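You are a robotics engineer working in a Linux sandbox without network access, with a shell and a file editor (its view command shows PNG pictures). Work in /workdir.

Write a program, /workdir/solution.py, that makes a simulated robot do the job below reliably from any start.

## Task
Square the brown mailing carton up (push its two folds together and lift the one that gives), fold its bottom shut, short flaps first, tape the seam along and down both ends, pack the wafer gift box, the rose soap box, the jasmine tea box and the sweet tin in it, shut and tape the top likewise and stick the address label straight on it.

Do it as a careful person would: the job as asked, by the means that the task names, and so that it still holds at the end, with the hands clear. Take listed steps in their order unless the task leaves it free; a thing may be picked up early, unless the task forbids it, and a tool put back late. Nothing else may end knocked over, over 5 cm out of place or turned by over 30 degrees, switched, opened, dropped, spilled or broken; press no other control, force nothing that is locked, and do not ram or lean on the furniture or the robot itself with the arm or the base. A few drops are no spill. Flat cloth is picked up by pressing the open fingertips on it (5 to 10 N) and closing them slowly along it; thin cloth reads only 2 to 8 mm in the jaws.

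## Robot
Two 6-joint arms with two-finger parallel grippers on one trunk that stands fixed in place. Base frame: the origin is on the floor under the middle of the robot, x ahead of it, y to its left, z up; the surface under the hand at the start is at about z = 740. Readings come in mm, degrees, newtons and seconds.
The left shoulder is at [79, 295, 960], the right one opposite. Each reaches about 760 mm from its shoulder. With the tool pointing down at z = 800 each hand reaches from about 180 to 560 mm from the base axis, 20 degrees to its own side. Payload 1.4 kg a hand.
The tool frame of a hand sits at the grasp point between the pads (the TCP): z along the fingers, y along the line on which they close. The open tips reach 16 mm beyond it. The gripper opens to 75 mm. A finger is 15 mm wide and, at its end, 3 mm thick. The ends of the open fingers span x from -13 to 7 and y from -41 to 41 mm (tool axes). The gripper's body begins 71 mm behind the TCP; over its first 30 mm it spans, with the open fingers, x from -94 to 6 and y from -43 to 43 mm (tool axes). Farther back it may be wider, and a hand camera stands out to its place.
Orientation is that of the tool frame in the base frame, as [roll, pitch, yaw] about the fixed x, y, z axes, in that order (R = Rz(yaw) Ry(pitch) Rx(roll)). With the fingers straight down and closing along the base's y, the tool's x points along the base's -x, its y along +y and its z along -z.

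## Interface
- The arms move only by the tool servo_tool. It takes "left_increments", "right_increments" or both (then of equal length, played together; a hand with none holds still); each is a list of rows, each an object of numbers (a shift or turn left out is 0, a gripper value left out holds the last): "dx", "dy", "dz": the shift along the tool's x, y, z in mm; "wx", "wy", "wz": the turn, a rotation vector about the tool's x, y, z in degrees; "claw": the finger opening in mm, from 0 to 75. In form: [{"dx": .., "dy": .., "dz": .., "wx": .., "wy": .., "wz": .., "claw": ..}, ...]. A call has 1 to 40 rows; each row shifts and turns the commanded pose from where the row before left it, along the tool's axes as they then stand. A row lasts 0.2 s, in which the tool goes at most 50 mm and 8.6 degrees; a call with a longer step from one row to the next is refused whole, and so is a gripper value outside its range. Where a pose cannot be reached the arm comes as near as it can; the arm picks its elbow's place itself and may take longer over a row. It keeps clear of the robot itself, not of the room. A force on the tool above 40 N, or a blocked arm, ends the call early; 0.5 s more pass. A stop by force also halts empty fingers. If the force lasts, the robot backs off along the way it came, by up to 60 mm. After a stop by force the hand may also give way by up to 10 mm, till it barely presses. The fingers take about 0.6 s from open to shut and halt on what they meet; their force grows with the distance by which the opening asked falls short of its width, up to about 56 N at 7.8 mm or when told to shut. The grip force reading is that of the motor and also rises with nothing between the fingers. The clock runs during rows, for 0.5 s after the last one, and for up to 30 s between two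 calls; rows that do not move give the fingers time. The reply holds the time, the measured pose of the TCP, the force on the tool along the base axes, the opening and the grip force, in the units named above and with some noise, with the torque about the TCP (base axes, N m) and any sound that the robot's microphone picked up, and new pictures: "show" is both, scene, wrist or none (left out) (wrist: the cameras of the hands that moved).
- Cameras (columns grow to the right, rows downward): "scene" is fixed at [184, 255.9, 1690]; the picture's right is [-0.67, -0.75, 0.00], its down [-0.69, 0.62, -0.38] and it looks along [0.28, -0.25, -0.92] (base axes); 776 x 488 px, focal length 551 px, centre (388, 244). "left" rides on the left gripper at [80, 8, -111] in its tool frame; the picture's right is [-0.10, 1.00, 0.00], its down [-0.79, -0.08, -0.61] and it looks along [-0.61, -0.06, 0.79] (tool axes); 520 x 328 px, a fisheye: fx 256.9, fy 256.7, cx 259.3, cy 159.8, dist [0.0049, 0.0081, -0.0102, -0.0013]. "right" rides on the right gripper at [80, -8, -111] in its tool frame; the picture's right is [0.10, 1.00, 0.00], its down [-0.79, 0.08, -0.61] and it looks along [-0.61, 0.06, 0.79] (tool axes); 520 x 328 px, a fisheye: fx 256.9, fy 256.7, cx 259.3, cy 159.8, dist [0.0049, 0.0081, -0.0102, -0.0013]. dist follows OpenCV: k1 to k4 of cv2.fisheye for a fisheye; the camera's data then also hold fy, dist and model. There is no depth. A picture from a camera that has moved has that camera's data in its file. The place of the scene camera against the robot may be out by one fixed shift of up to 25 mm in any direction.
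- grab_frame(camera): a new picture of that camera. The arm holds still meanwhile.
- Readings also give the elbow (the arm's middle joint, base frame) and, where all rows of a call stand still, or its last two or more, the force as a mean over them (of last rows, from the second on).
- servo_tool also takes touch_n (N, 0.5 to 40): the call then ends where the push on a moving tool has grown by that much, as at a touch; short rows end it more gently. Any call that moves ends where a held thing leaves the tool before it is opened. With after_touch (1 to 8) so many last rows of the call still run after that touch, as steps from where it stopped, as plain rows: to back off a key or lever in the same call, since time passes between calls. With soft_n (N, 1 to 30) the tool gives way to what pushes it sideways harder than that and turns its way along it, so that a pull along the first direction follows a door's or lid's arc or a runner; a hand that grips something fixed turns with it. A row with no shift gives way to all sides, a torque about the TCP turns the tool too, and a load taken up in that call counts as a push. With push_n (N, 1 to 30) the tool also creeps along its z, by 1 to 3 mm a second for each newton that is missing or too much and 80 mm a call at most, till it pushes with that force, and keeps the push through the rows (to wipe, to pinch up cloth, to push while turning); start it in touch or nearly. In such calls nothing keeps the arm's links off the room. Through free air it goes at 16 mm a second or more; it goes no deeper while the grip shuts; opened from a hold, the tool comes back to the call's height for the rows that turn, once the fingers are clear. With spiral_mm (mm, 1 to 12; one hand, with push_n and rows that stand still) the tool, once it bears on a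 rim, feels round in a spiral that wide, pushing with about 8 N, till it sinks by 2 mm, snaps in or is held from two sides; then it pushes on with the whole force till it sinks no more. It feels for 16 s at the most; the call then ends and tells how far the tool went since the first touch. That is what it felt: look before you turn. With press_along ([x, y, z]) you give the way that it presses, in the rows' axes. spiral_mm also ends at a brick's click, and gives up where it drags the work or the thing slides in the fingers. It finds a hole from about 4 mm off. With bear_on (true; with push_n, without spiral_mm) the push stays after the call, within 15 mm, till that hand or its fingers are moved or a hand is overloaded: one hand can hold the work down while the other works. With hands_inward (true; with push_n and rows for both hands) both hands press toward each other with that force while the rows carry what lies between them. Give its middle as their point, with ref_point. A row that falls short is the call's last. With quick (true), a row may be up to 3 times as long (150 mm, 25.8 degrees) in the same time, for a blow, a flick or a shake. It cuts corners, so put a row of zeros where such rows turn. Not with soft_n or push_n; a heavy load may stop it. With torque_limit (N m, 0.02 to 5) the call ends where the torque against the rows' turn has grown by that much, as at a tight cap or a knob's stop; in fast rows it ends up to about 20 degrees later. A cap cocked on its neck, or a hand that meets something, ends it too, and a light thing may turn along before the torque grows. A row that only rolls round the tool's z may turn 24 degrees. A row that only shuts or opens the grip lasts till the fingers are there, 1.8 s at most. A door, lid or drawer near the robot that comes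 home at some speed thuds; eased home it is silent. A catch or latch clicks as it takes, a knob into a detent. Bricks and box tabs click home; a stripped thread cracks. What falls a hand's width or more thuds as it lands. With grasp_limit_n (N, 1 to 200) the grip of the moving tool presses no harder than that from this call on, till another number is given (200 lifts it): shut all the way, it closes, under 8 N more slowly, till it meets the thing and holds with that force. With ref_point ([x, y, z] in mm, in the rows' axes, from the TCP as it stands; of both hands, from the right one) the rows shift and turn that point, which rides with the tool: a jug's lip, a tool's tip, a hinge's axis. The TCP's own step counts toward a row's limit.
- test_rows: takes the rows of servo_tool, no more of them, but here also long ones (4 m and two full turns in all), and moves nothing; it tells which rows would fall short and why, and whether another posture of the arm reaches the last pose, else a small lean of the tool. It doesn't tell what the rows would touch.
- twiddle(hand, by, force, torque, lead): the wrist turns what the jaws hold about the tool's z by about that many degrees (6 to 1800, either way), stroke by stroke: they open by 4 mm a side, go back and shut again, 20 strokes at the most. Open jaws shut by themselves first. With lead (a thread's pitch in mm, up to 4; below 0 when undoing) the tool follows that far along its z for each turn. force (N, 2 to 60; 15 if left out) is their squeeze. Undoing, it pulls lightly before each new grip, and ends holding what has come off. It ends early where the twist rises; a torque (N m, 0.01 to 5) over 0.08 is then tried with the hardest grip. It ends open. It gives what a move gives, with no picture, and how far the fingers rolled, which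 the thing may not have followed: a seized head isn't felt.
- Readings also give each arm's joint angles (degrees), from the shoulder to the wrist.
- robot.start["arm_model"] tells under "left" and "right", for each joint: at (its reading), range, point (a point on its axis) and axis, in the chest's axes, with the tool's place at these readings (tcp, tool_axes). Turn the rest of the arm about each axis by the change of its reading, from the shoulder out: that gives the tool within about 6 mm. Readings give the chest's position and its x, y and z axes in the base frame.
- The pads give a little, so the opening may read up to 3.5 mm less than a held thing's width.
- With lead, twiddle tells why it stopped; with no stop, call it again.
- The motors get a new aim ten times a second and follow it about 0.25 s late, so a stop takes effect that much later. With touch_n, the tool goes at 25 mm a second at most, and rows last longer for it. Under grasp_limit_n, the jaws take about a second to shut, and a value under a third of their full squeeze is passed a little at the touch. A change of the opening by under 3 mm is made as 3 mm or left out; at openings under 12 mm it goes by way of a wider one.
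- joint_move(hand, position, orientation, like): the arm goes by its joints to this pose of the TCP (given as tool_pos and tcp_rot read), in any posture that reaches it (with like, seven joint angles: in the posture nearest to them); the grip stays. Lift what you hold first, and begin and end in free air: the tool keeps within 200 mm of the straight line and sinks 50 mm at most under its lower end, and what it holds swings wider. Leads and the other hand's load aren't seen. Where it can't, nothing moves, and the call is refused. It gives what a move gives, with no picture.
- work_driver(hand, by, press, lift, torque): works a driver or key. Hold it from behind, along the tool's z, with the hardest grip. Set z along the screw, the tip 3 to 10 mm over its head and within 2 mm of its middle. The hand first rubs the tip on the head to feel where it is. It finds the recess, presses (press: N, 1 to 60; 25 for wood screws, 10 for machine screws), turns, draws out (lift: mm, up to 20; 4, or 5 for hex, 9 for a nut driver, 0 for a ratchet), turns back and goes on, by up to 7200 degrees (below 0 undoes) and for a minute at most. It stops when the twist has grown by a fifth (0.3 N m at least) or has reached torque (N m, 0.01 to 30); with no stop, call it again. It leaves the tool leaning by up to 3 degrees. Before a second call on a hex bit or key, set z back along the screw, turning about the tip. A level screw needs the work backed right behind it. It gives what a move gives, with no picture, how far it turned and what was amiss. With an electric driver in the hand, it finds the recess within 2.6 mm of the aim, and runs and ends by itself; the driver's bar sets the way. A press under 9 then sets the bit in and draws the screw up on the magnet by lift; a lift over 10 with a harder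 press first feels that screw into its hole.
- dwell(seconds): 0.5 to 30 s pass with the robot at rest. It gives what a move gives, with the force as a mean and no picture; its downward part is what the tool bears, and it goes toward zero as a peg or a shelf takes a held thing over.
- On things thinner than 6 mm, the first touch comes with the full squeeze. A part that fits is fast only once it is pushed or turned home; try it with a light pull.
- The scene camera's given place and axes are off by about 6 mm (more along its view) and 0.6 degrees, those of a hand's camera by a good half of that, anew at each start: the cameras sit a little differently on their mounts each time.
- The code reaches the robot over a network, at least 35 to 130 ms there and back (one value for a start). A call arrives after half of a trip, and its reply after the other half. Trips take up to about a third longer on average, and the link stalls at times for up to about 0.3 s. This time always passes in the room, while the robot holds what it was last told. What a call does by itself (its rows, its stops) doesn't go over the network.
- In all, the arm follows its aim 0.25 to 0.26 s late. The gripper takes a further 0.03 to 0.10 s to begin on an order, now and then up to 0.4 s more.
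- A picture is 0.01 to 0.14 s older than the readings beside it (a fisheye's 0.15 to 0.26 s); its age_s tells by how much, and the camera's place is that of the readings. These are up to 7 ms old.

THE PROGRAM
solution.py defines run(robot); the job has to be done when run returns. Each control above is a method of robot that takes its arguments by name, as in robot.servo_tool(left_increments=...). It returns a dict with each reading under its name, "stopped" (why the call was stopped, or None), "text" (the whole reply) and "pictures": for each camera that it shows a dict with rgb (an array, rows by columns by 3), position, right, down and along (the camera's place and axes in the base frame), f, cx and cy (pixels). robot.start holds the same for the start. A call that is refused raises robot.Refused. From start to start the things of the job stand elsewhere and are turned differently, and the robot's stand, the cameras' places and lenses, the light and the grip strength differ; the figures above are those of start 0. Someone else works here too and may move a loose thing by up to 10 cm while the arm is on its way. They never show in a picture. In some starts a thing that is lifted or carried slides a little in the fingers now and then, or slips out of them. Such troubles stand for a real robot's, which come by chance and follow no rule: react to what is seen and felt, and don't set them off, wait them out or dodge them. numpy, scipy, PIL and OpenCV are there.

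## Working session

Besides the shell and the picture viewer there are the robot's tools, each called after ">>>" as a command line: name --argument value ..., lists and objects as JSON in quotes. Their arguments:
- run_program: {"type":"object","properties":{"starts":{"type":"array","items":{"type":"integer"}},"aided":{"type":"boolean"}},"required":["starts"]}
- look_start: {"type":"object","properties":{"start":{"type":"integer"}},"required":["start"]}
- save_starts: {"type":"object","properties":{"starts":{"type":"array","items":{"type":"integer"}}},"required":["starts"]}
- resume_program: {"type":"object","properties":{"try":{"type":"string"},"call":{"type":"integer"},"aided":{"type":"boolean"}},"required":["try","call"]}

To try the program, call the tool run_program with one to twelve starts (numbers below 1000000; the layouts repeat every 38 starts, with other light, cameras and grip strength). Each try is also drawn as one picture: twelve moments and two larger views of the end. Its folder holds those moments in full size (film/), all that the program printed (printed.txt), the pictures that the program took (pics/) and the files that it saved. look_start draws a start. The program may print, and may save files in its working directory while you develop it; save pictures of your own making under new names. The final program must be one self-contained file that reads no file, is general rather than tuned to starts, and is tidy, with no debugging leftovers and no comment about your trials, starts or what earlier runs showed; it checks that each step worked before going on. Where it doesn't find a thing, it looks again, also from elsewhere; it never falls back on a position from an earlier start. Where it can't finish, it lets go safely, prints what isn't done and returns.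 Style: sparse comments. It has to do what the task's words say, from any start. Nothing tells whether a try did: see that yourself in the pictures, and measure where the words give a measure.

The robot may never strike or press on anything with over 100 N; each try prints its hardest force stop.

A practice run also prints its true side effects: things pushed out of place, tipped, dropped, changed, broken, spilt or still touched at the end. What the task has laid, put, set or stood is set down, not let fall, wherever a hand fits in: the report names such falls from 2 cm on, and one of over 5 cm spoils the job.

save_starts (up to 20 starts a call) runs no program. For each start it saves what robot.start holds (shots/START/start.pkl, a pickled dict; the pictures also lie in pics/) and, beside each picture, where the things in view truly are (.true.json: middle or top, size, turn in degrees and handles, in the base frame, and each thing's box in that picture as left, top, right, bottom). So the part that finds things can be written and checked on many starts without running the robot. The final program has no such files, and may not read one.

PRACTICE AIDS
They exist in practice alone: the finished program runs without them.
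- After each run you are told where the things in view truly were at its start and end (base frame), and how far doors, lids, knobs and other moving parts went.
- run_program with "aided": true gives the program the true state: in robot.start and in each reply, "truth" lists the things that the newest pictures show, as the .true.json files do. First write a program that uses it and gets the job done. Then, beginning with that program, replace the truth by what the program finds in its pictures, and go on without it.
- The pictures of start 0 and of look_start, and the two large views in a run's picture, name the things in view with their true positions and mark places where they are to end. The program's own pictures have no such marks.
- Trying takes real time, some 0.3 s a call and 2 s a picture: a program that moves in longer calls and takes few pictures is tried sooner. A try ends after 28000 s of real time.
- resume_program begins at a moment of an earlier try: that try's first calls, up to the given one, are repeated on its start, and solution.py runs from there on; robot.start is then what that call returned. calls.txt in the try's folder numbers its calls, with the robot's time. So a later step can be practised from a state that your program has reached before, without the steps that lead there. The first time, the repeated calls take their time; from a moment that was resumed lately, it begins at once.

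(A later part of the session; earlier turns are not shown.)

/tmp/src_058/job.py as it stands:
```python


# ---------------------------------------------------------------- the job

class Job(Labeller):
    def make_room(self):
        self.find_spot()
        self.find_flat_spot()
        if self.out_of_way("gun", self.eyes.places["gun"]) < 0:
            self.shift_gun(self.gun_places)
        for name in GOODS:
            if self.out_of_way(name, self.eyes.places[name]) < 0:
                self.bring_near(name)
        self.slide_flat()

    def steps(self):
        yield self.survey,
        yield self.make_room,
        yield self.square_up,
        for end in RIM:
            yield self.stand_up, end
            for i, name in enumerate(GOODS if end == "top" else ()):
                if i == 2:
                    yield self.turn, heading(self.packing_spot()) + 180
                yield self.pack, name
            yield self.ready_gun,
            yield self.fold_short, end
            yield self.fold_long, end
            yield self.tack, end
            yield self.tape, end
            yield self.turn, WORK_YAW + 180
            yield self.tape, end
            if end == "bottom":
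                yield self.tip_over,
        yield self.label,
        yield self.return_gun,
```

View /workdir/v/a.png

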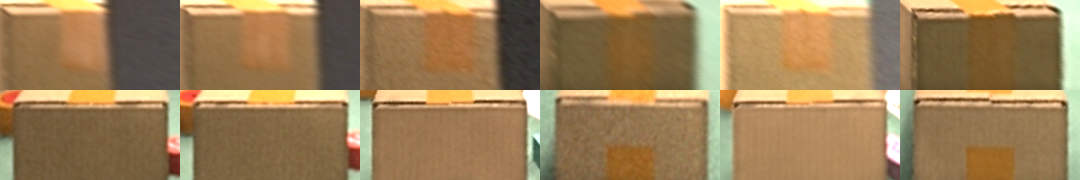

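```bash
cd /workdir && cat src/tape.py
```

```text
# ---------------------------------------------------------------- taping

TAPING_GRIP = pose(HANDLE, down(180, -20))
PRESS, DRAG = 7.5, 1.0


def gun_at(S, y, z, angle):
    """The gun upright over the seam with its roller's axle at y, z and its handle raised by angle."""
    return S @ pose((0, y, z), rx(angle) @ vec((0, 0, -1), (-1, 0, 0), (0, 1, 0))) @ pose(-ROLLER)


class Taper(Folder):
    """Works the tape gun with the right hand, while the left one holds the carton."""

    def gun_cost(self, T):
        """How badly the gun lies here for the grip that taping needs."""
        return worry(self.grip_ease("gun", RIGHT, raised(T @ TAPING_GRIP, 8)), 10) / 4 + worry(self.out_of_way("gun", T), 0)

    def return_gun(self):
        def cost(T):
            miss = inv(self.homes["gun"]) @ T
            return np.where((norm(miss[:, :3, 3]) < 20) & (miss[:, 0, 0] > cos(10)), 0, np.inf)

        if "gun" in self.homes:
            self.look_round()
            self.bring("gun", cost)
        return True

    def take_gun(self):
        def plan(T):
            if self.gun_cost(T) == np.inf:
                raise Trouble("the tape gun has been moved")
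            return RIGHT, TAPING_GRIP, 60

        self.pick("gun", plan, alone=False)

    def roller(self, y, z, angle=88, inward=0, downward=0):
        S = self.eyes.places["carton"]
        grip = self.arms.load[RIGHT]["grip"]
        return pressing(RIGHT, gun_at(S, y, z, angle) @ grip, inward * S[:3, 1] - downward * UP, apply(inv(grip), ROLLER))

    def roller_at(self):
        return apply(inv(self.eyes.places["carton"]) @ self.arms.at(RIGHT) @ inv(self.arms.load[RIGHT]["grip"]), ROLLER)

    def roll(self, path, speed=50, **options):
        """Leads the gun along, and counts how often the tape is heard to run."""
        self.arms.go(RIGHT, path, speed=speed, **options)
        return (self.arms.reading.get("heard") or "").count("rip")

    def cut(self, y, top):
        self.roll([self.roller(y, top + 12, 95), self.roller(y - 60, top + 105, 105)], 150)
        if "snap" not in (self.arms.reading.get("heard") or ""):
            self.roll(self.roller(y - 120, top + 105, 105), 150)

    def tack(self, end):
        """A short strip holds the flaps shut, which frees the left hand."""
        arms, top = self.arms, RIM[end] + 14
        self.take_gun()
        for press in PRESS + vec(0.5, 2.5, 4):
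            arms.travel(RIGHT, self.roller(-97, top + 45))
            runs = self.roll([self.roller(-97, top + 5), self.roller(-97, top, 88, 0, press)], rest=1)
            runs += self.roll([self.roller(y, top, 88, DRAG, press) for y in (-80, -55, -30)])
            self.cut(-30, top)
            if runs >= 2:
                return arms.go(LEFT, shifted(arms.at(LEFT), 60 * UP + 40 * self.eyes.places["carton"][:3, 1]), speed=100)
        raise Trouble("the tape did not take")

    def tape(self, end):
        """Runs a strip up the right end and along the seam, while the left hand braces the other end."""
        arms, S = self.arms, self.eyes.places["carton"]
        rim, top, wall = RIM[end], RIM[end] + 14, -OUT_L - 12

        def brace(lean, out=0, above=0):
            return S @ tips((0, OUT_L + out - 30 * cos(25), rim + BOARD + above - 30 * sin(25)), down(0, lean, -25))

        def both(*stages, **options):
            arms.move({RIGHT: [self.roller(y, z, 92, n) for y, z, n in stages],
                       LEFT: [pressing(LEFT, brace(lean), -9 * UP - 0.7 * n * S[:3, 1]) for y, z, n in stages]}, **options)

        if not arms.load[RIGHT]:
            self.take_gun()
        arms.travel(RIGHT, self.roller(wall - 35, rim - 20, 92))
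        lean = choose((0, 12, 24), lambda l: arms.ease(LEFT, [brace(l), brace(l, 14, 50)], ("carton",), 60), "brace the carton")
        arms.travel(LEFT, brace(lean, 14, 50), claw=60)
        arms.move({LEFT: [brace(lean, 14, 5), pressing(LEFT, brace(lean, 8), -5 * UP)],
                   RIGHT: self.roller(wall - 20, rim - 68, 92)}, speed=70)
        both((wall - 4, rim - 68, 0), (wall, rim - 68, 5.5), speed=60, rest=1)
        both(*[(wall, z, 5.5) for z in (rim - 48, rim - 28, rim - 6)], speed=40)
        edge = self.roller_at()[1] + 4
        both((edge - 8, rim + 2, 3), (edge - 4, top + 12, DRAG), (edge + 6, top + 12, DRAG), speed=60, rest=1)
        self.roll([self.roller(edge + 6, top, 88, DRAG, n) for n in (0, PRESS)], 80)
        pic('scene')
        if self.roller_at()[2] < top - 12:
            raise Trouble("the roller did not get over the edge")
        along = self.roll([self.roller(y, top, 88, DRAG, PRESS) for y in (-70, -35, -10)])
        arms.go(LEFT, [brace(lean, 8), brace(lean, 20, 50)], speed=100)
        self.park(LEFT)
        along += self.roll([self.roller(y, top, 88, DRAG, PRESS) for y in (25, 60, edge + 200)])
        self.cut(edge + 200, top)
        print('runs', along)
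        self.put(RIGHT, arms.load[RIGHT]["taken"])

    def taped(self, end):
        """Whether tape shows all down the right end, along the seam and down the left end. It is redder than the card."""
        def redness(view, track, xs):
            px = view.project(apply(self.eyes.places["carton"], vec(*track)[:, None] + np.outer(xs, (1, 0, 0))))
            seen = sample(view.clear, px)
            rgb = (sample(view.rgb, px) * seen[..., None]).sum(1) + 1e-6
            return np.where(seen.mean(1) > 0.2, np.log(rgb[:, 0] / rgb[:, 2]), np.nan)

        walls, seam = {}, np.nan
        for h in HANDS:
            track = [(0, SIDE[h] * OUT_L, RIM[end] - d) for d in (44, 33, 22, 11)] + [(0, y, RIM[end] + BOARD) for y in range(-99, 100, 18)]
            for place in (PARKED, *BESIDE):
                self.park(h, place=place)
                view = self.eyes.view(h)
                excess = redness(view, track, range(-14, 15, 2)) - redness(view, track, np.r_[-56:-33:3, 35:57:3])
                print('   tape', h, np.int_(np.nan_to_num(100 * excess, nan=-99)))
                walls[h], seam = np.all(excess[:4] > 0.1), np.fmax(seam, excess[4:])
                if np.isfinite(excess[:4]).all():
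                    break
        return walls[RIGHT], np.all(seam > 0.25), walls[LEFT]

    def seal(self, end):
        """Does what comes next toward shutting and taping the upper end."""
        flaps = self.flaps(end)
        if min(flaps[1::2]) < 50 and max(flaps[::2]) < 25:
            return self.fold_short(end)
        shut = min(flaps[::2]) > 75
        right, seam, left = self.taped(end) if shut else (False,) * 3
        if right and seam and left:
            return True
        self.look_round()
        self.turn(WORK_YAW + 180 * (right and not left))
        if self.bring("gun", self.gun_cost):
            self.turn(WORK_YAW)
        if not shut:
            self.fold_long(end)
            self.tack(end)
        self.tape(end)
```

```bash
cd /workdir && cat src/job.py && grep -n "ELSEWHERE" src/*.py
```

```text
# ---------------------------------------------------------------- the job

class Job(Labeller):
    """Each step looks first, and gives True once nothing is left for it to do."""

    def make_room(self):
        def cost(T):
            later = self.gun_cost(T) if name == "gun" else self.good_cost(name, T)
            return worry(self.out_of_way(name, T), 0) + np.minimum(later, 0.6)

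        self.find_spot()
        self.find_flat_spot()
        for name in LIES:
            if name not in self.eyes.places or self.out_of_way(name, self.eyes.places[name]) < -2:
                self.bring(name, cost)
        self.slide_flat()
        return True

    def change_sides(self):
        return self.turn(heading(self.packing_spot()) + 180)

    def clear_off(self):
        self.park(*HANDS)
        return True

    def steps(self):
        packing = [("packing the " + name, self.pack, name) for name in GOODS]
        return [("finding the things", self.survey), ("making room", self.make_room),
                ("squaring the carton up", self.square_up), ("standing it on end", self.stand_up, "bottom"),
                ("shutting and taping its bottom", self.seal, "bottom"),
                ("turning it over", self.tip_over), ("standing it on its bottom", self.stand_up, "top"),
                *packing[:2], ("turning it round", self.change_sides), *packing[2:],
                ("shutting and taping its top", self.seal, "top"), ("sticking the label on", self.label),
                ("putting the tape gun back", self.return_gun), ("taking the hands away", self.clear_off)]

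    def finish(self, what, step, *args):
        for _ in range(10):
            try:
                if step(*args):
                    return True
            except (Trouble, self.robot.Refused) as trouble:
                print("While %s: %s." % (what, trouble))
                self.let_go()
        return False


def run(robot):
    job = Job(robot)
    steps = job.steps()
    while steps and job.finish(*steps[0]):
        del steps[0]
    if steps:
        job.let_go()
        print("Not done: %s." % ", ".join(step[0] for step in steps))
src/bench.py:12:ELSEWHERE = (PARKED, (480, 420, 985, -30, 20, -15), (220, 520, 985, -20, 10, 10), (260, 380, 985, -60, 30, 0))
src/bench.py:84:        for place in ELSEWHERE:
```

```bash
cd /workdir && cat src/carton.py
```

```text
# ---------------------------------------------------------------- making up the carton

WORK_YAW = 20
LOOSE = (8, 10, 10, 10, 10)
FOLDS = ((0, 0, 0, 0), (0, 85, 0, 85), (0, 85, 0, 0), (0, 0, 0, 85), (35, 88, 0, 88), (0, 88, 45, 88), (45, 88, 45, 88))
FLAT_MIDDLE = vec(0, -HALF_W, 0)


def shut_carton(end):
    return carton_shape(end, (90,) * 4, (2, 6, 1, 6, 1))


class Folder(Bench):
    """Erects the carton, folds its flaps and turns it."""

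    flat_spot = None

    def find_spot(self):
        """A place within good reach of both hands where the carton can be turned round."""
        circle = rz(np.arange(0, 360, 15))[:, :, 0]

        def rate(p):
            room = min(self.elbow_room(p[None], "flat carton", *LIES) - 135, self.eyes.on_table(p + 90 * circle))
            crowd = sum(self.room.gap(p[None], 135, self.room.solids.keys() - {name}) < 0 for name in GOODS)
            return min(room, 20) + 3 * min(room, 0) - 3 * crowd - 0.12 * norm((p - (410, -50, TABLE)) * (1, 0.6, 1))

        self.spot = placed(*max(vec(*product(range(330, 500, 10), range(-260, 80, 10), [TABLE])), key=rate)[:2], WORK_YAW)

    def find_flat_spot(self):
        """A place for the flat carton where both hands get at its folds. The way there is kept free."""
        F = self.eyes.places["flat carton"]
        things = {name: self.footprint(name, T) for name, T in self.eyes.places.items() if name != "flat carton"}

        def needed(G):
            return [block(G, (-30, -325, -50), (95, 185, 50))] + [
                block(blend(F, G, s), (-127, -255, -50), (127, 105, 50)) for s in (0.5, 1)]

        def cost(G):
            blocks = needed(G)
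            gaps = {name: min(block_gap(b, points).min() for b in blocks) for name, points in things.items()}
            overhang = -self.eyes.on_table(apply(G, [(-75, 125, 0), (-75, -275, 0)]))
            overlap = max(0, overhang, 5 - gaps["feeder"], 5 - gaps.get("leaflet", 5))
            return (norm((apply(G, FLAT_MIDDLE) - (405, -70, TABLE)) * (1, 0.6, 1)) + 3 * abs(heading(G))
                    + 30 * sum(gaps[name] < 0 for name in GOODS) + 20 * overlap)

        grid = product(range(315, 481, 15), range(-310, 31, 20), (0, -8, 8, -16))
        self.flat_spot = min((placed(*p) @ pose(-FLAT_MIDDLE) for p in grid), key=cost)
        if cost(F) < cost(self.flat_spot) + 45:
            self.flat_spot = F
        self.reserved = needed(self.flat_spot)

    def slide_flat(self):
        """Drags the flat carton to its place under the fingertips."""
        arms = self.arms

        def paths(option):
            x, y, lean = option
            ways = {}
            for h in HANDS:
                T = blend(F, self.flat_spot, np.linspace(0, 1, 6)) @ tips(FLAT_MIDDLE + (x, y + 95 * SIDE[h], 10), down(0, lean, -20 * SIDE[h]))
                way = (T[-1] - T[0])[:3, 3]
                way /= max(norm(way), 10)
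                ways[h] = np.array([raised(T[0], 45), raised(T[0], 6), pressing(h, T[0], -5 * UP),
                                    *(pressing(h, shifted(P, 7 * way), 2.5 * way - 5 * UP) for P in T),
                                    pressing(h, T[-1], -4 * UP), raised(T[-1], 45)])
            return ways

        for _ in range(4):
            self.park(*HANDS)
            F = self.look("flat carton")
            if near(F @ pose(FLAT_MIDDLE), self.flat_spot @ pose(FLAT_MIDDLE), 12, 4):
                return
            ways = paths(choose(product((0, 40, 80, -40), (0, 60, -60), (8, 25)),
                                lambda o: arms.ease_both(paths(o), ("table", "flat carton"), 0), "slide the carton"))
            for h in HANDS:
                arms.travel(h, ways[h][0], claw=0)
            for part in (np.s_[1:3], np.s_[3:-2], np.s_[-2:]):
                arms.move({h: ways[h][part] for h in HANDS}, speed=60, rest=1)
            self.note("flat carton", self.flat_spot)
        self.park(*HANDS)
        self.look("flat carton")

    def packing_spot(self):
        """The work spot, with the carton's long side facing the right shoulder."""
        x, y = self.spot[:2, 3]
        return placed(x, y, atan(y + 300, x - 60) - 3)

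    def carton(self, *shapes):
        """Looks at the carton with the hands out of the way."""
        self.note("carton", self.eyes.places["carton"], *shapes)
        self.park(*HANDS)
        return self.look("carton")

    def flaps(self, end):
        """How far the far, left, near and right flaps are folded in."""
        shape = self.eyes.shapes["carton"]
        self.carton(shape, shut_carton(end), *(carton_shape(end, a, LOOSE, shape.angles[0]) for a in FOLDS))
        return self.eyes.shapes["carton"].angles[1:]

    def square_up(self):
        """The carton only gives if the fingertips push level with its creases, so the jaws are opened to suit."""
        arms = self.arms
        fold = {LEFT: HALF_L, RIGHT: -HALF_L - 2 * HALF_W}
        crease = {LEFT: 3.5, RIGHT: 8.0}
        level = dict.fromkeys(HANDS, 0.0)
        slide = 70

        def opening(h, style):
            return max(crease[h] / sin(style[1]) - 6, 0)

        def finger(h, style, inward, z=0, angle=0):
            (x, roll, lean), r, late = style, opening(h, style) / 2 + 3, max(angle - 30, 0) / 60
            inward, roll = inward + SIDE[h] * slide * late, roll + (38 - roll) * late
            if h == RIGHT:
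                inward, z = inward + 2 * HALF_W * (1 - cos(angle)), z + 2 * HALF_W * sin(angle) - angle / 6
            elif late:
                z += 4
            at = (x, fold[h] - SIDE[h] * (inward - r * cos(roll)), level[h] + z + r * sin(roll))
            return F @ tips(at, down(0, lean * late, -SIDE[h] * roll))

        def pushing(h, inward, angle, force):
            T = finger(h, style[h], inward, 0, angle)
            return pressing(h, T, -SIDE[h] * force * F[:3, 1] - 2 * UP * (angle <= 30 * (h == LEFT)))

        def rate(h, style):
            poses = [finger(h, style, -14), finger(h, style, 5), finger(h, style, 0, 0, 90)]
            room = arms.ease(h, poses, ("table", "flat carton"), opening(h, style), other=False)
            return min(room, 8) - 0.1 * abs(style[1] - 22) - 0.05 * abs(style[2])

        def styles(x):
            return {h: max(product([x], (16, 22, 30), (0, 15, -15)), key=lambda s: rate(h, s)) for h in HANDS}

        def span():
            return (arms.at(LEFT) - arms.at(RIGHT))[:3, 3] @ F[:3, 1]

        if "carton" in self.eyes.places:
            return True
        for _ in range(4):
            F = planned = self.eyes.places["flat carton"]
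            style = choose(map(styles, (0, 15, -15, 30, -30)), lambda s: min(rate(h, s[h]) for h in HANDS), "get at the folds", 4)
            for h in HANDS:
                arms.travel(h, finger(h, style[h], -14, 60), claw=opening(h, style[h]), rest=1)
            F = self.look("flat carton")
            if near(F, planned, 15, 5) and all(near(arms.aim[h], finger(h, style[h], -14, 60), 40, 10) for h in HANDS):
                break
        arms.move({h: [finger(h, style[h], -14, z) for z in (50, 12)] for h in HANDS})
        arms.move({h: pressing(h, finger(h, style[h], -14, -2), -3 * UP) for h in HANDS}, speed=40, rest=1)
        level = {h: (arms.at(h) - finger(h, style[h], 0))[2, 3] for h in HANDS}
        arms.move({h: [pushing(h, 0, 0, 0), pushing(h, 10, 0, 2)] for h in HANDS}, speed=40, rest=1)
        flat = span()
        arms.move({h: [pushing(h, 5, a, n) for a, n in ((10, 5), (22, 9), (30, 13))] for h in HANDS}, speed=70, rest=1)
        print('level', level, 'gave', flat - span())
        if flat - span() < 21:
            arms.move({h: [pushing(h, 0, 0, 0), finger(h, style[h], -14, 60)] for h in HANDS}, speed=70)
            raise Trouble("the carton did not give")
        arms.move({h: [pushing(h, 3, a, n) for a, n in ((45, 8), (60, 5), (75, 4), (90, 3))] for h in HANDS}, speed=70)
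        self.forget("flat carton")
        self.reserved = []
        self.note("carton", F @ pose((0, -slide, 0)), carton_shape("lying"))
        self.break_creases(style[RIGHT][0], style[RIGHT][2], level[RIGHT])

    def break_creases(self, x, lean, level):
        """Presses the opened carton over the other way, so that it springs back to square."""
        arms, F = self.arms, self.eyes.places["carton"]

        def corner(angle, force, above=0):
            roll = np.interp(angle, (90, 135), (35, 14))
            y = -HALF_L - 2 * HALF_W * cos(angle) + 38 - 24 * cos(roll)
            z = level + 2 * BOARD + 2 * HALF_W * sin(angle) - 22 * sin(roll) + above
            return pressing(RIGHT, F @ tips((x, y, z), down(0, lean, roll)), force * (0.25 * sin(angle) ** 4 * F[:3, 1] - UP))

        arms.go(RIGHT, corner(88, 0, 8), claw=44, speed=60, rest=1)
        arms.go(RIGHT, [corner(90, 5), corner(94, 11)], speed=60)
        arms.go(LEFT, shifted(arms.at(LEFT), F[:3, :3] @ vec(0, 45, 50)), speed=80)
        self.note("carton", F, carton_shape("lying", shear=10))
        self.park(LEFT)
        arms.go(RIGHT, [corner(a, n) for a, n in ((108, 11), (122, 10), (135, 9))], speed=70, rest=20)
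        arms.go(RIGHT, [corner(a, n) for a, n in ((128, 5), (115, 4), (100, 2), (90, 0))] + [corner(85, 0, 45)], speed=90)
        self.note("carton", F, carton_shape("lying", leeway=(15, 1, 1, 1, 1)))

    def stand_up(self, end):
        """Takes the lying carton by its upper near flap, and stands it on its far end at the work spot."""
        arms, F = self.arms, self.carton()
        lying, standing = self.eyes.shapes["carton"], carton_shape(end, leeway=(15, 3, 3, 3, 3))
        if lying.end == end:
            return True
        heel = vec(RIM[end] - WALL / 2, 0, 0)
        spot = self.spot if end == "bottom" else self.packing_spot()
        upright = spot @ pose((-OUT_W, 0, 0), ry(90)) @ pose(-heel)
        shear = lying.angles[0]

        def pinch(body, bend, slant, y, out=0):
            z = vec(cos(slant), sin(slant), 0)
            hinge = body @ pose((-WALL / 2, y + 2 * HALF_W * sin(shear), 2 * HALF_W * cos(shear) + 1.5 * BOARD), ry(bend))
            return hinge @ pose((-58 - out, 0, 0), axes(z, np.sign(slant) * np.cross(z, UP)))

        def path(steep, slant, y):
            first, last = pinch(F, steep, slant, y), pinch(upright, 0, slant, y)
            poses = []
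            for s, lift in zip((0, 0.15, 0.3, 0.5, 0.7, 0.85, 1), (15, 15, 20, 30, 35, 35, 35)):
                bend = max(steep - 90 * s, 3)
                yaw = s * wrap(heading(spot) - heading(F))
                T = pinch(F @ pose(UP * lift, rz(yaw)) @ about(heel, ry(90 * s)), bend, slant, y)
                T[:2, 3] = blend(first, last, s)[:2, 3]
                poses.append(T)
            return poses + [last]

        def entry(steep, slant, y):
            T = pose(pinch(F, 0, slant, y)[:3, 3], pinch(F, steep, slant, y)[:3, :3])
            return [shifted(T, F[:3, :3] @ vec(x, 0, z)) for x, z in ((-40, 70), (-40, 16), (-3, 12))]

        def leave(steep, slant, y):
            return pose(pinch(upright, -2, slant, y, 42)[:3, 3], pinch(upright, -30, slant, y)[:3, :3])

        def rate(option):
            y, steep, slant, hand = option
            way = steep, -SIDE[hand] * slant, y
            return arms.ease(hand, entry(*way) + path(*way) + [leave(*way)], ("carton",), 60, other=False)

        y, steep, slant, hand = choose(product((0, -20, 20), (25, 35, 45), (45, 32, 58), (RIGHT, LEFT)), rate, "stand the carton up", 4)
        way = steep, -SIDE[hand] * slant, y
        arms.travel(hand, entry(*way)[0], claw=60)
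        arms.go(hand, entry(*way)[1:], speed=70)
        if not 0.8 < arms.grip(hand, 0) < 9:
            arms.go(hand, entry(*way)[::-1], claw=60, speed=70)
            raise Trouble("the flap is not in the fingers")
        self.note("carton", F, lying, standing)
        arms.go(hand, path(*way)[:-1], speed=120, turn=25)
        arms.go(hand, path(*way)[-1], speed=40, rest=1)
        arms.grip(hand, 55)
        arms.go(hand, leave(*way), speed=120)
        self.note("carton", spot, standing, lying)

    def fold_short(self, end):
        """Both hands pinch the short flaps to square the carton, then push them far enough in that they stay level."""
        arms, S = self.arms, self.eyes.places["carton"]
        hinge, deepest = RIM[end] - BOARD, 148 if end == "bottom" else 140
        shear = self.eyes.shapes["carton"].angles[0]

        def finger(h, lean, angle, opening, frame=self.spot, shear=0):
            roll, r = np.interp(angle, (0, 45), (0, 20)), 50
            out = BOARD / 2 + np.interp(opening, (0, 8), (0, BOARD / 2))
            at = (-28, SIDE[h] * (HALF_L - r * sin(angle) + out * cos(angle)) - 28 * sin(shear), hinge + r * cos(angle) + out * sin(angle))
            return frame @ tips(at, down(shear, lean, -SIDE[h] * roll)) @ pose((0, -SIDE[h] * opening / 2, 0))

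        def folding(h, angle, force):
            return pressing(h, finger(h, lean, angle, 30), force * (self.spot[:3, :3] @ vec(0, -SIDE[h] * cos(angle), -sin(angle))))

        def above(h, lean):
            return raised(finger(h, lean + 20 * (end == "bottom"), 0, 0, S, shear), 44)

        def rate(lean):
            return arms.ease_both({h: np.array([above(h, lean)] + [finger(h, lean, a, 30) for a in (0, 30, 60, 90, deepest)])
                                   for h in HANDS}, ("carton",), 30)

        lean = choose((10, 15, 20, 25, 30, 0), rate, "fold the short flaps")
        for h in (RIGHT, LEFT):
            arms.travel(h, above(h, lean), claw=70)
        arms.move({h: finger(h, lean, 0, 0, S, shear) for h in HANDS}, speed=100)
        arms.move(dict(arms.aim), claw=0)
        arms.move({h: finger(h, lean, 0, 0) for h in HANDS}, speed=70, rest=1)
        self.note("carton", self.spot, carton_shape(end, (0, 85, 0, 85), LOOSE))
        arms.move({h: finger(h, lean, 0, 20) for h in HANDS}, claw=30, rest=2)
        stages = (8, 4), (18, 8), (35, 9), (60, 8), (90, 7), (115, 7), (135, 7), (deepest, 7)
        arms.move({h: [folding(h, *stage) for stage in stages] for h in HANDS}, speed=50, rest=40)
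        arms.move({h: [finger(h, lean, 100, 30), raised(finger(h, lean + 20, 60, 30), 80)] for h in HANDS}, speed=120)

    def fold_long(self, end):
        """The long flaps jam on short ones that stand proud, so the right hand keeps those down till the left one
        has turned the far flap well over them. The left hand then steadies the carton, and ends holding both flaps."""
        arms, S = self.arms, self.eyes.places["carton"]
        far, close = (min(a, 58) * (a > 10) for a in self.eyes.shapes["carton"].angles[1::2])
        along = {LEFT: 85, RIGHT: 35}

        def finger(h, angle, roll, opening, r=54, inward=0, downward=0, lean=50):
            x, z = HALF_W - r * sin(angle) + BOARD * cos(angle), RIM[end] + r * cos(angle) + BOARD * sin(angle)
            T = S @ pose((SIDE[h] * x, along[h], z), ry(-roll)) @ tips((-SIDE[h] * opening / 2, 0, 6), down(-90 * SIDE[h], lean))
            return pressing(h, T, S[:3, :3] @ vec(-SIDE[h] * inward, -SIDE[h] * 0.3 * inward, -downward))

        def folding(h, angle, roll, opening, r, force=9):
            return finger(h, angle, roll, opening, r, force * cos(angle), force * sin(angle))

        def twisting(lean, angle, inward=0, downward=4.5):
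            T = finger(LEFT, angle, angle, BOARD, 52, inward, 0, lean)
            return pressing(LEFT, T, -downward * UP, apply(inv(T) @ S, (0, 60, RIM[end])))

        def astride(h, opening, force):
            T = shifted(finger(h, 90, 0, opening, HALF_W - opening / 2), -15 * S[:3, 1])
            return [raised(T, 16), pressing(h, T, -force * UP)]

        def pushing(lean, far, aim, force, lag=0):
            r, way = np.interp(aim, (30, 50, 90), (54, 50, 42)), aim - 0.6 * lag
            return {LEFT: twisting(lean, far, force * cos(way), 1.5),
                    RIGHT: finger(RIGHT, aim, 15, 30, r, force * cos(way), force * sin(way))}

        def push_flat(angle):
            """A flap that stalls is caught on a short flap or on the left finger; the far flap goes down or up to free it."""
            force, lag, stalls = 8.5 - angle / 12, 0, 0
            while angle < 68:
                aim, last = min(angle + 25, 90), angle
                arms.move(pushing(lean, 60 if stalls % 2 and angle < 42 else 46, aim, force, lag), speed=70, turn=25)
                angle = max(atan(tip(RIGHT, 17)[0] - shift() + HALF_W, tip(RIGHT, 17)[2]) + 6, 0)
                print('   near flap', int(angle), round(force), stalls, int(shift()))
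                force, lag = min(force + 0.1 * (aim - angle), 13), np.clip(aim - angle, 0, 25)
                stalls += angle < last + 8
                if stalls > 4:
                    raise Trouble("the long flaps jam")
            for far in (50, 60):
                arms.move(pushing(lean, far, 90, 10), speed=70, turn=25)

        def holding(roll):
            return S @ tips([(-32, 0, RIM[end] + 100), (-46, 0, RIM[end] - 14)], down(0, vec(25, 14), roll))

        def rate(option):
            lean, roll = option
            stages = [{LEFT: np.array([twisting(lean, a, 0, 0) for a in (0, 45)]), RIGHT: holding(roll)}]
            return min(arms.ease_both(poses, ("carton",), 30) for poses in stages + [pushing(lean, 55, a, 8) for a in (25, 60, 90)])

        def tip(h, y=0):
            return apply(inv(S) @ arms.at(h), (-2, y, 16)) - RIM[end] * UP

        def shift():
            return tip(LEFT)[0] + 57 * arms.at(LEFT)[2, 1] - HALF_W

        lean, roll = choose(product((66, 62, 57, 52), (0, 5)), rate, "fold the long flaps", 2)
        pinch, hold = twisting(lean, far, 0, 0), holding(roll)
        arms.travel(LEFT, pinch @ pose(-50 * UP), claw=50 - far / 4)
        arms.go(LEFT, pinch, speed=80)
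        if not 0.8 < arms.grip(LEFT, 0) < 9:
            raise Trouble("the flap is not in the fingers")
        if max(far, close) < 35:
            arms.go(LEFT, twisting(lean, 0, 0, 0), speed=60, turn=25)
            arms.travel(RIGHT, hold[0], claw=75)
            arms.go(RIGHT, hold[1], speed=120)
            arms.go(LEFT, [twisting(lean, a) for a in (5, 20, 33, 45)], speed=60, turn=25)
            arms.go(RIGHT, hold[0], speed=150)
        else:
            arms.go(LEFT, twisting(lean, 45, 0, 1), speed=60, turn=25)
        arms.travel(RIGHT, raised(finger(RIGHT, 0, 15, BOARD), 45), claw=50)
        arms.go(RIGHT, finger(RIGHT, 0, 15, BOARD), speed=100)
        arms.go(RIGHT, [finger(RIGHT, a, 15, 30) for a in (0, close)], claw=30, speed=30)
        push_flat(close)
        offset = shift() - tip(RIGHT)[0]
        pic('scene')
        arms.go(LEFT, [folding(LEFT, 62, 50, 32, 54, 7), folding(LEFT, 71, 20, 32, 53, 10)], claw=32, speed=80)
        arms.go(LEFT, [folding(LEFT, 78, 0, 42, 53, 12), folding(LEFT, 88, 0, 42, 53, 13)], claw=42, speed=60, rest=10)
        pic('scene')
        S = S @ pose((np.clip(tip(RIGHT)[0] + offset, -20, 10), 0, 0))
        print('   shifted', tip(RIGHT)[0] + offset)
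        arms.go(RIGHT, [raised(finger(RIGHT, 90, 15, 30, 45), 14), *astride(RIGHT, 26, 12)], claw=26, speed=80, rest=5)
        pic('scene')
        arms.go(LEFT, [raised(finger(LEFT, 90, 0, 42), 8), *astride(LEFT, 36, 14)], claw=36, speed=80, rest=3)
        away = astride(RIGHT, 26, 0)[0]
        arms.go(RIGHT, [away, shifted(away, S[:3, :3] @ vec(0, -70, 50))], speed=100)
        pic('scene')
        self.note("carton", S, shut_carton(end))
        if abs(tip(LEFT)[2] - 7) > 13:
            raise Trouble("the long flaps are not down")

    def squeeze(self, middles, leans, half, force, roll, wide=0, hover=70):
        """Both hands' paths for pressing on opposite walls while the middle between them moves."""
        paths = {}
        for h in HANDS:
            def finger(k, out=0):
                return middles[k] @ tips((0, SIDE[h] * (half + 3 + out), 0), down(0, leans[h][k], -SIDE[h] * roll))

            pressed = [pressing(h, finger(k), -SIDE[h] * force * T[:3, 1]) for k, T in enumerate(middles)]
            paths[h] = np.array([raised(finger(0, 20 + wide), hover), finger(0, 20 + wide), finger(0, 3), *pressed,
                                 finger(-1, 20), raised(finger(-1, 30), 25)])
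        return paths

    def carry(self, paths):
        for h in HANDS:
            self.arms.travel(h, paths[h][0], claw=0)
        self.arms.move({h: p[1] for h, p in paths.items()}, speed=120)
        self.arms.move({h: p[2:-2] for h, p in paths.items()}, speed=70, turn=30, rest=1)
        self.arms.move({h: p[-2:] for h, p in paths.items()}, speed=120)

    def turn(self, yaw):
        """Turns the carton at the work spot till it heads that way. A squeeze sets it square to the fingers."""
        for _ in range(8):
            S, shape = self.carton(), self.eyes.shapes["carton"]
            height = min(RIM[shape.end] - 30, 135)
            roll, hover = (22, 70) if shape.angles[1] > 70 else (35, 115)
            wanted = wrap(yaw - heading(S) - 30) + 30
            if abs(wanted) < 12 and near(S, self.spot, 35, 360):
                self.note("carton", S @ pose(R=rz(180 * (cos(yaw) < 0))))
                return True

            def stroke(option):
                _, line, first, last, half = option
                lines = np.linspace(first, last, 8)
                middles = pose(np.linspace(S[:3, 3], self.spot[:3, 3], 8) + height * UP, rz(lines))
                leans = {h: 8 - 0.45 * SIDE[h] * lines for h in HANDS}
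                return self.squeeze(middles, leans, half, 7, roll, (half + 25) / cos(first - line) - half - 25, hover)

            options = []
            for quarter, limit in product(range(4), (46, 40, 34, 28)):
                line = wrap(heading(S) + 90 * quarter)
                first, last = np.clip((line, line + wanted), -limit, limit)
                miss = abs(line + wanted - last)
                if abs(first - line) < (36 if quarter % 2 else 28) and miss < max(abs(wanted) - 10, 8):
                    options.append((miss, line, first, last, OUT_W if quarter % 2 else OUT_L))
            option = choose(sorted(options, key=lambda o: o[0] + 0.1 * abs(o[1])),
                            lambda o: self.arms.ease_both(stroke(o), ("carton",), 0), "turn the carton", 3)
            self.carry(stroke(option))
            self.note("carton", pose(self.spot[:3, 3], rz(option[3] - option[1]) @ S[:3, :3]))
        raise Trouble("the carton will not turn")

    def tip_over(self):
        """Lifts the carton by the near top corners of its ends, so that it swings, and lays it on its far side."""
        self.carton()
        if self.eyes.shapes["carton"].end != "bottom":
            return True
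        self.turn(WORK_YAW)
        S = self.eyes.places["carton"]
        outcomes = carton_shape("tipped"), carton_shape("top"), shut_carton("bottom")
        pivot, edge = vec(-56, 0, 146), vec(OUT_W, 0, 0)
        tilts, lifts = vec(0, 8, 20, 35, 50, 62, 75, 90), (0, 3, 6, 10, 10, 2, 0, 0)

        def swing(option):
            leans, yaw, back = option
            goal = pose(self.spot[:3, 3], rz(yaw)) @ pose((-back, 0, 0))
            middles = [blend(S, goal, min(tilt / 50, 1)) @ pose(apply(about(edge, ry(tilt)), pivot) + lift * UP)
                       for tilt, lift in zip(tilts, lifts)]
            leans = dict.fromkeys(HANDS, np.interp(tilts, (0, 50, 90), leans))
            return self.squeeze(middles, leans, OUT_L, 9, 28), goal @ pose((OUT_W + HALF_TUBE, 0, 0))

        paths, lying = swing(choose(product(((30, -10, 0), (25, 0, 10), (20, 10, 20)), (15, 0, -15, -30), (170,)),
                                    lambda o: self.arms.ease_both(swing(o)[0], ("carton",), 0), "turn the carton over"))
        self.note("carton", S, *outcomes[::-1])
        self.carry(paths)
        self.note("carton", lying, *outcomes)
```

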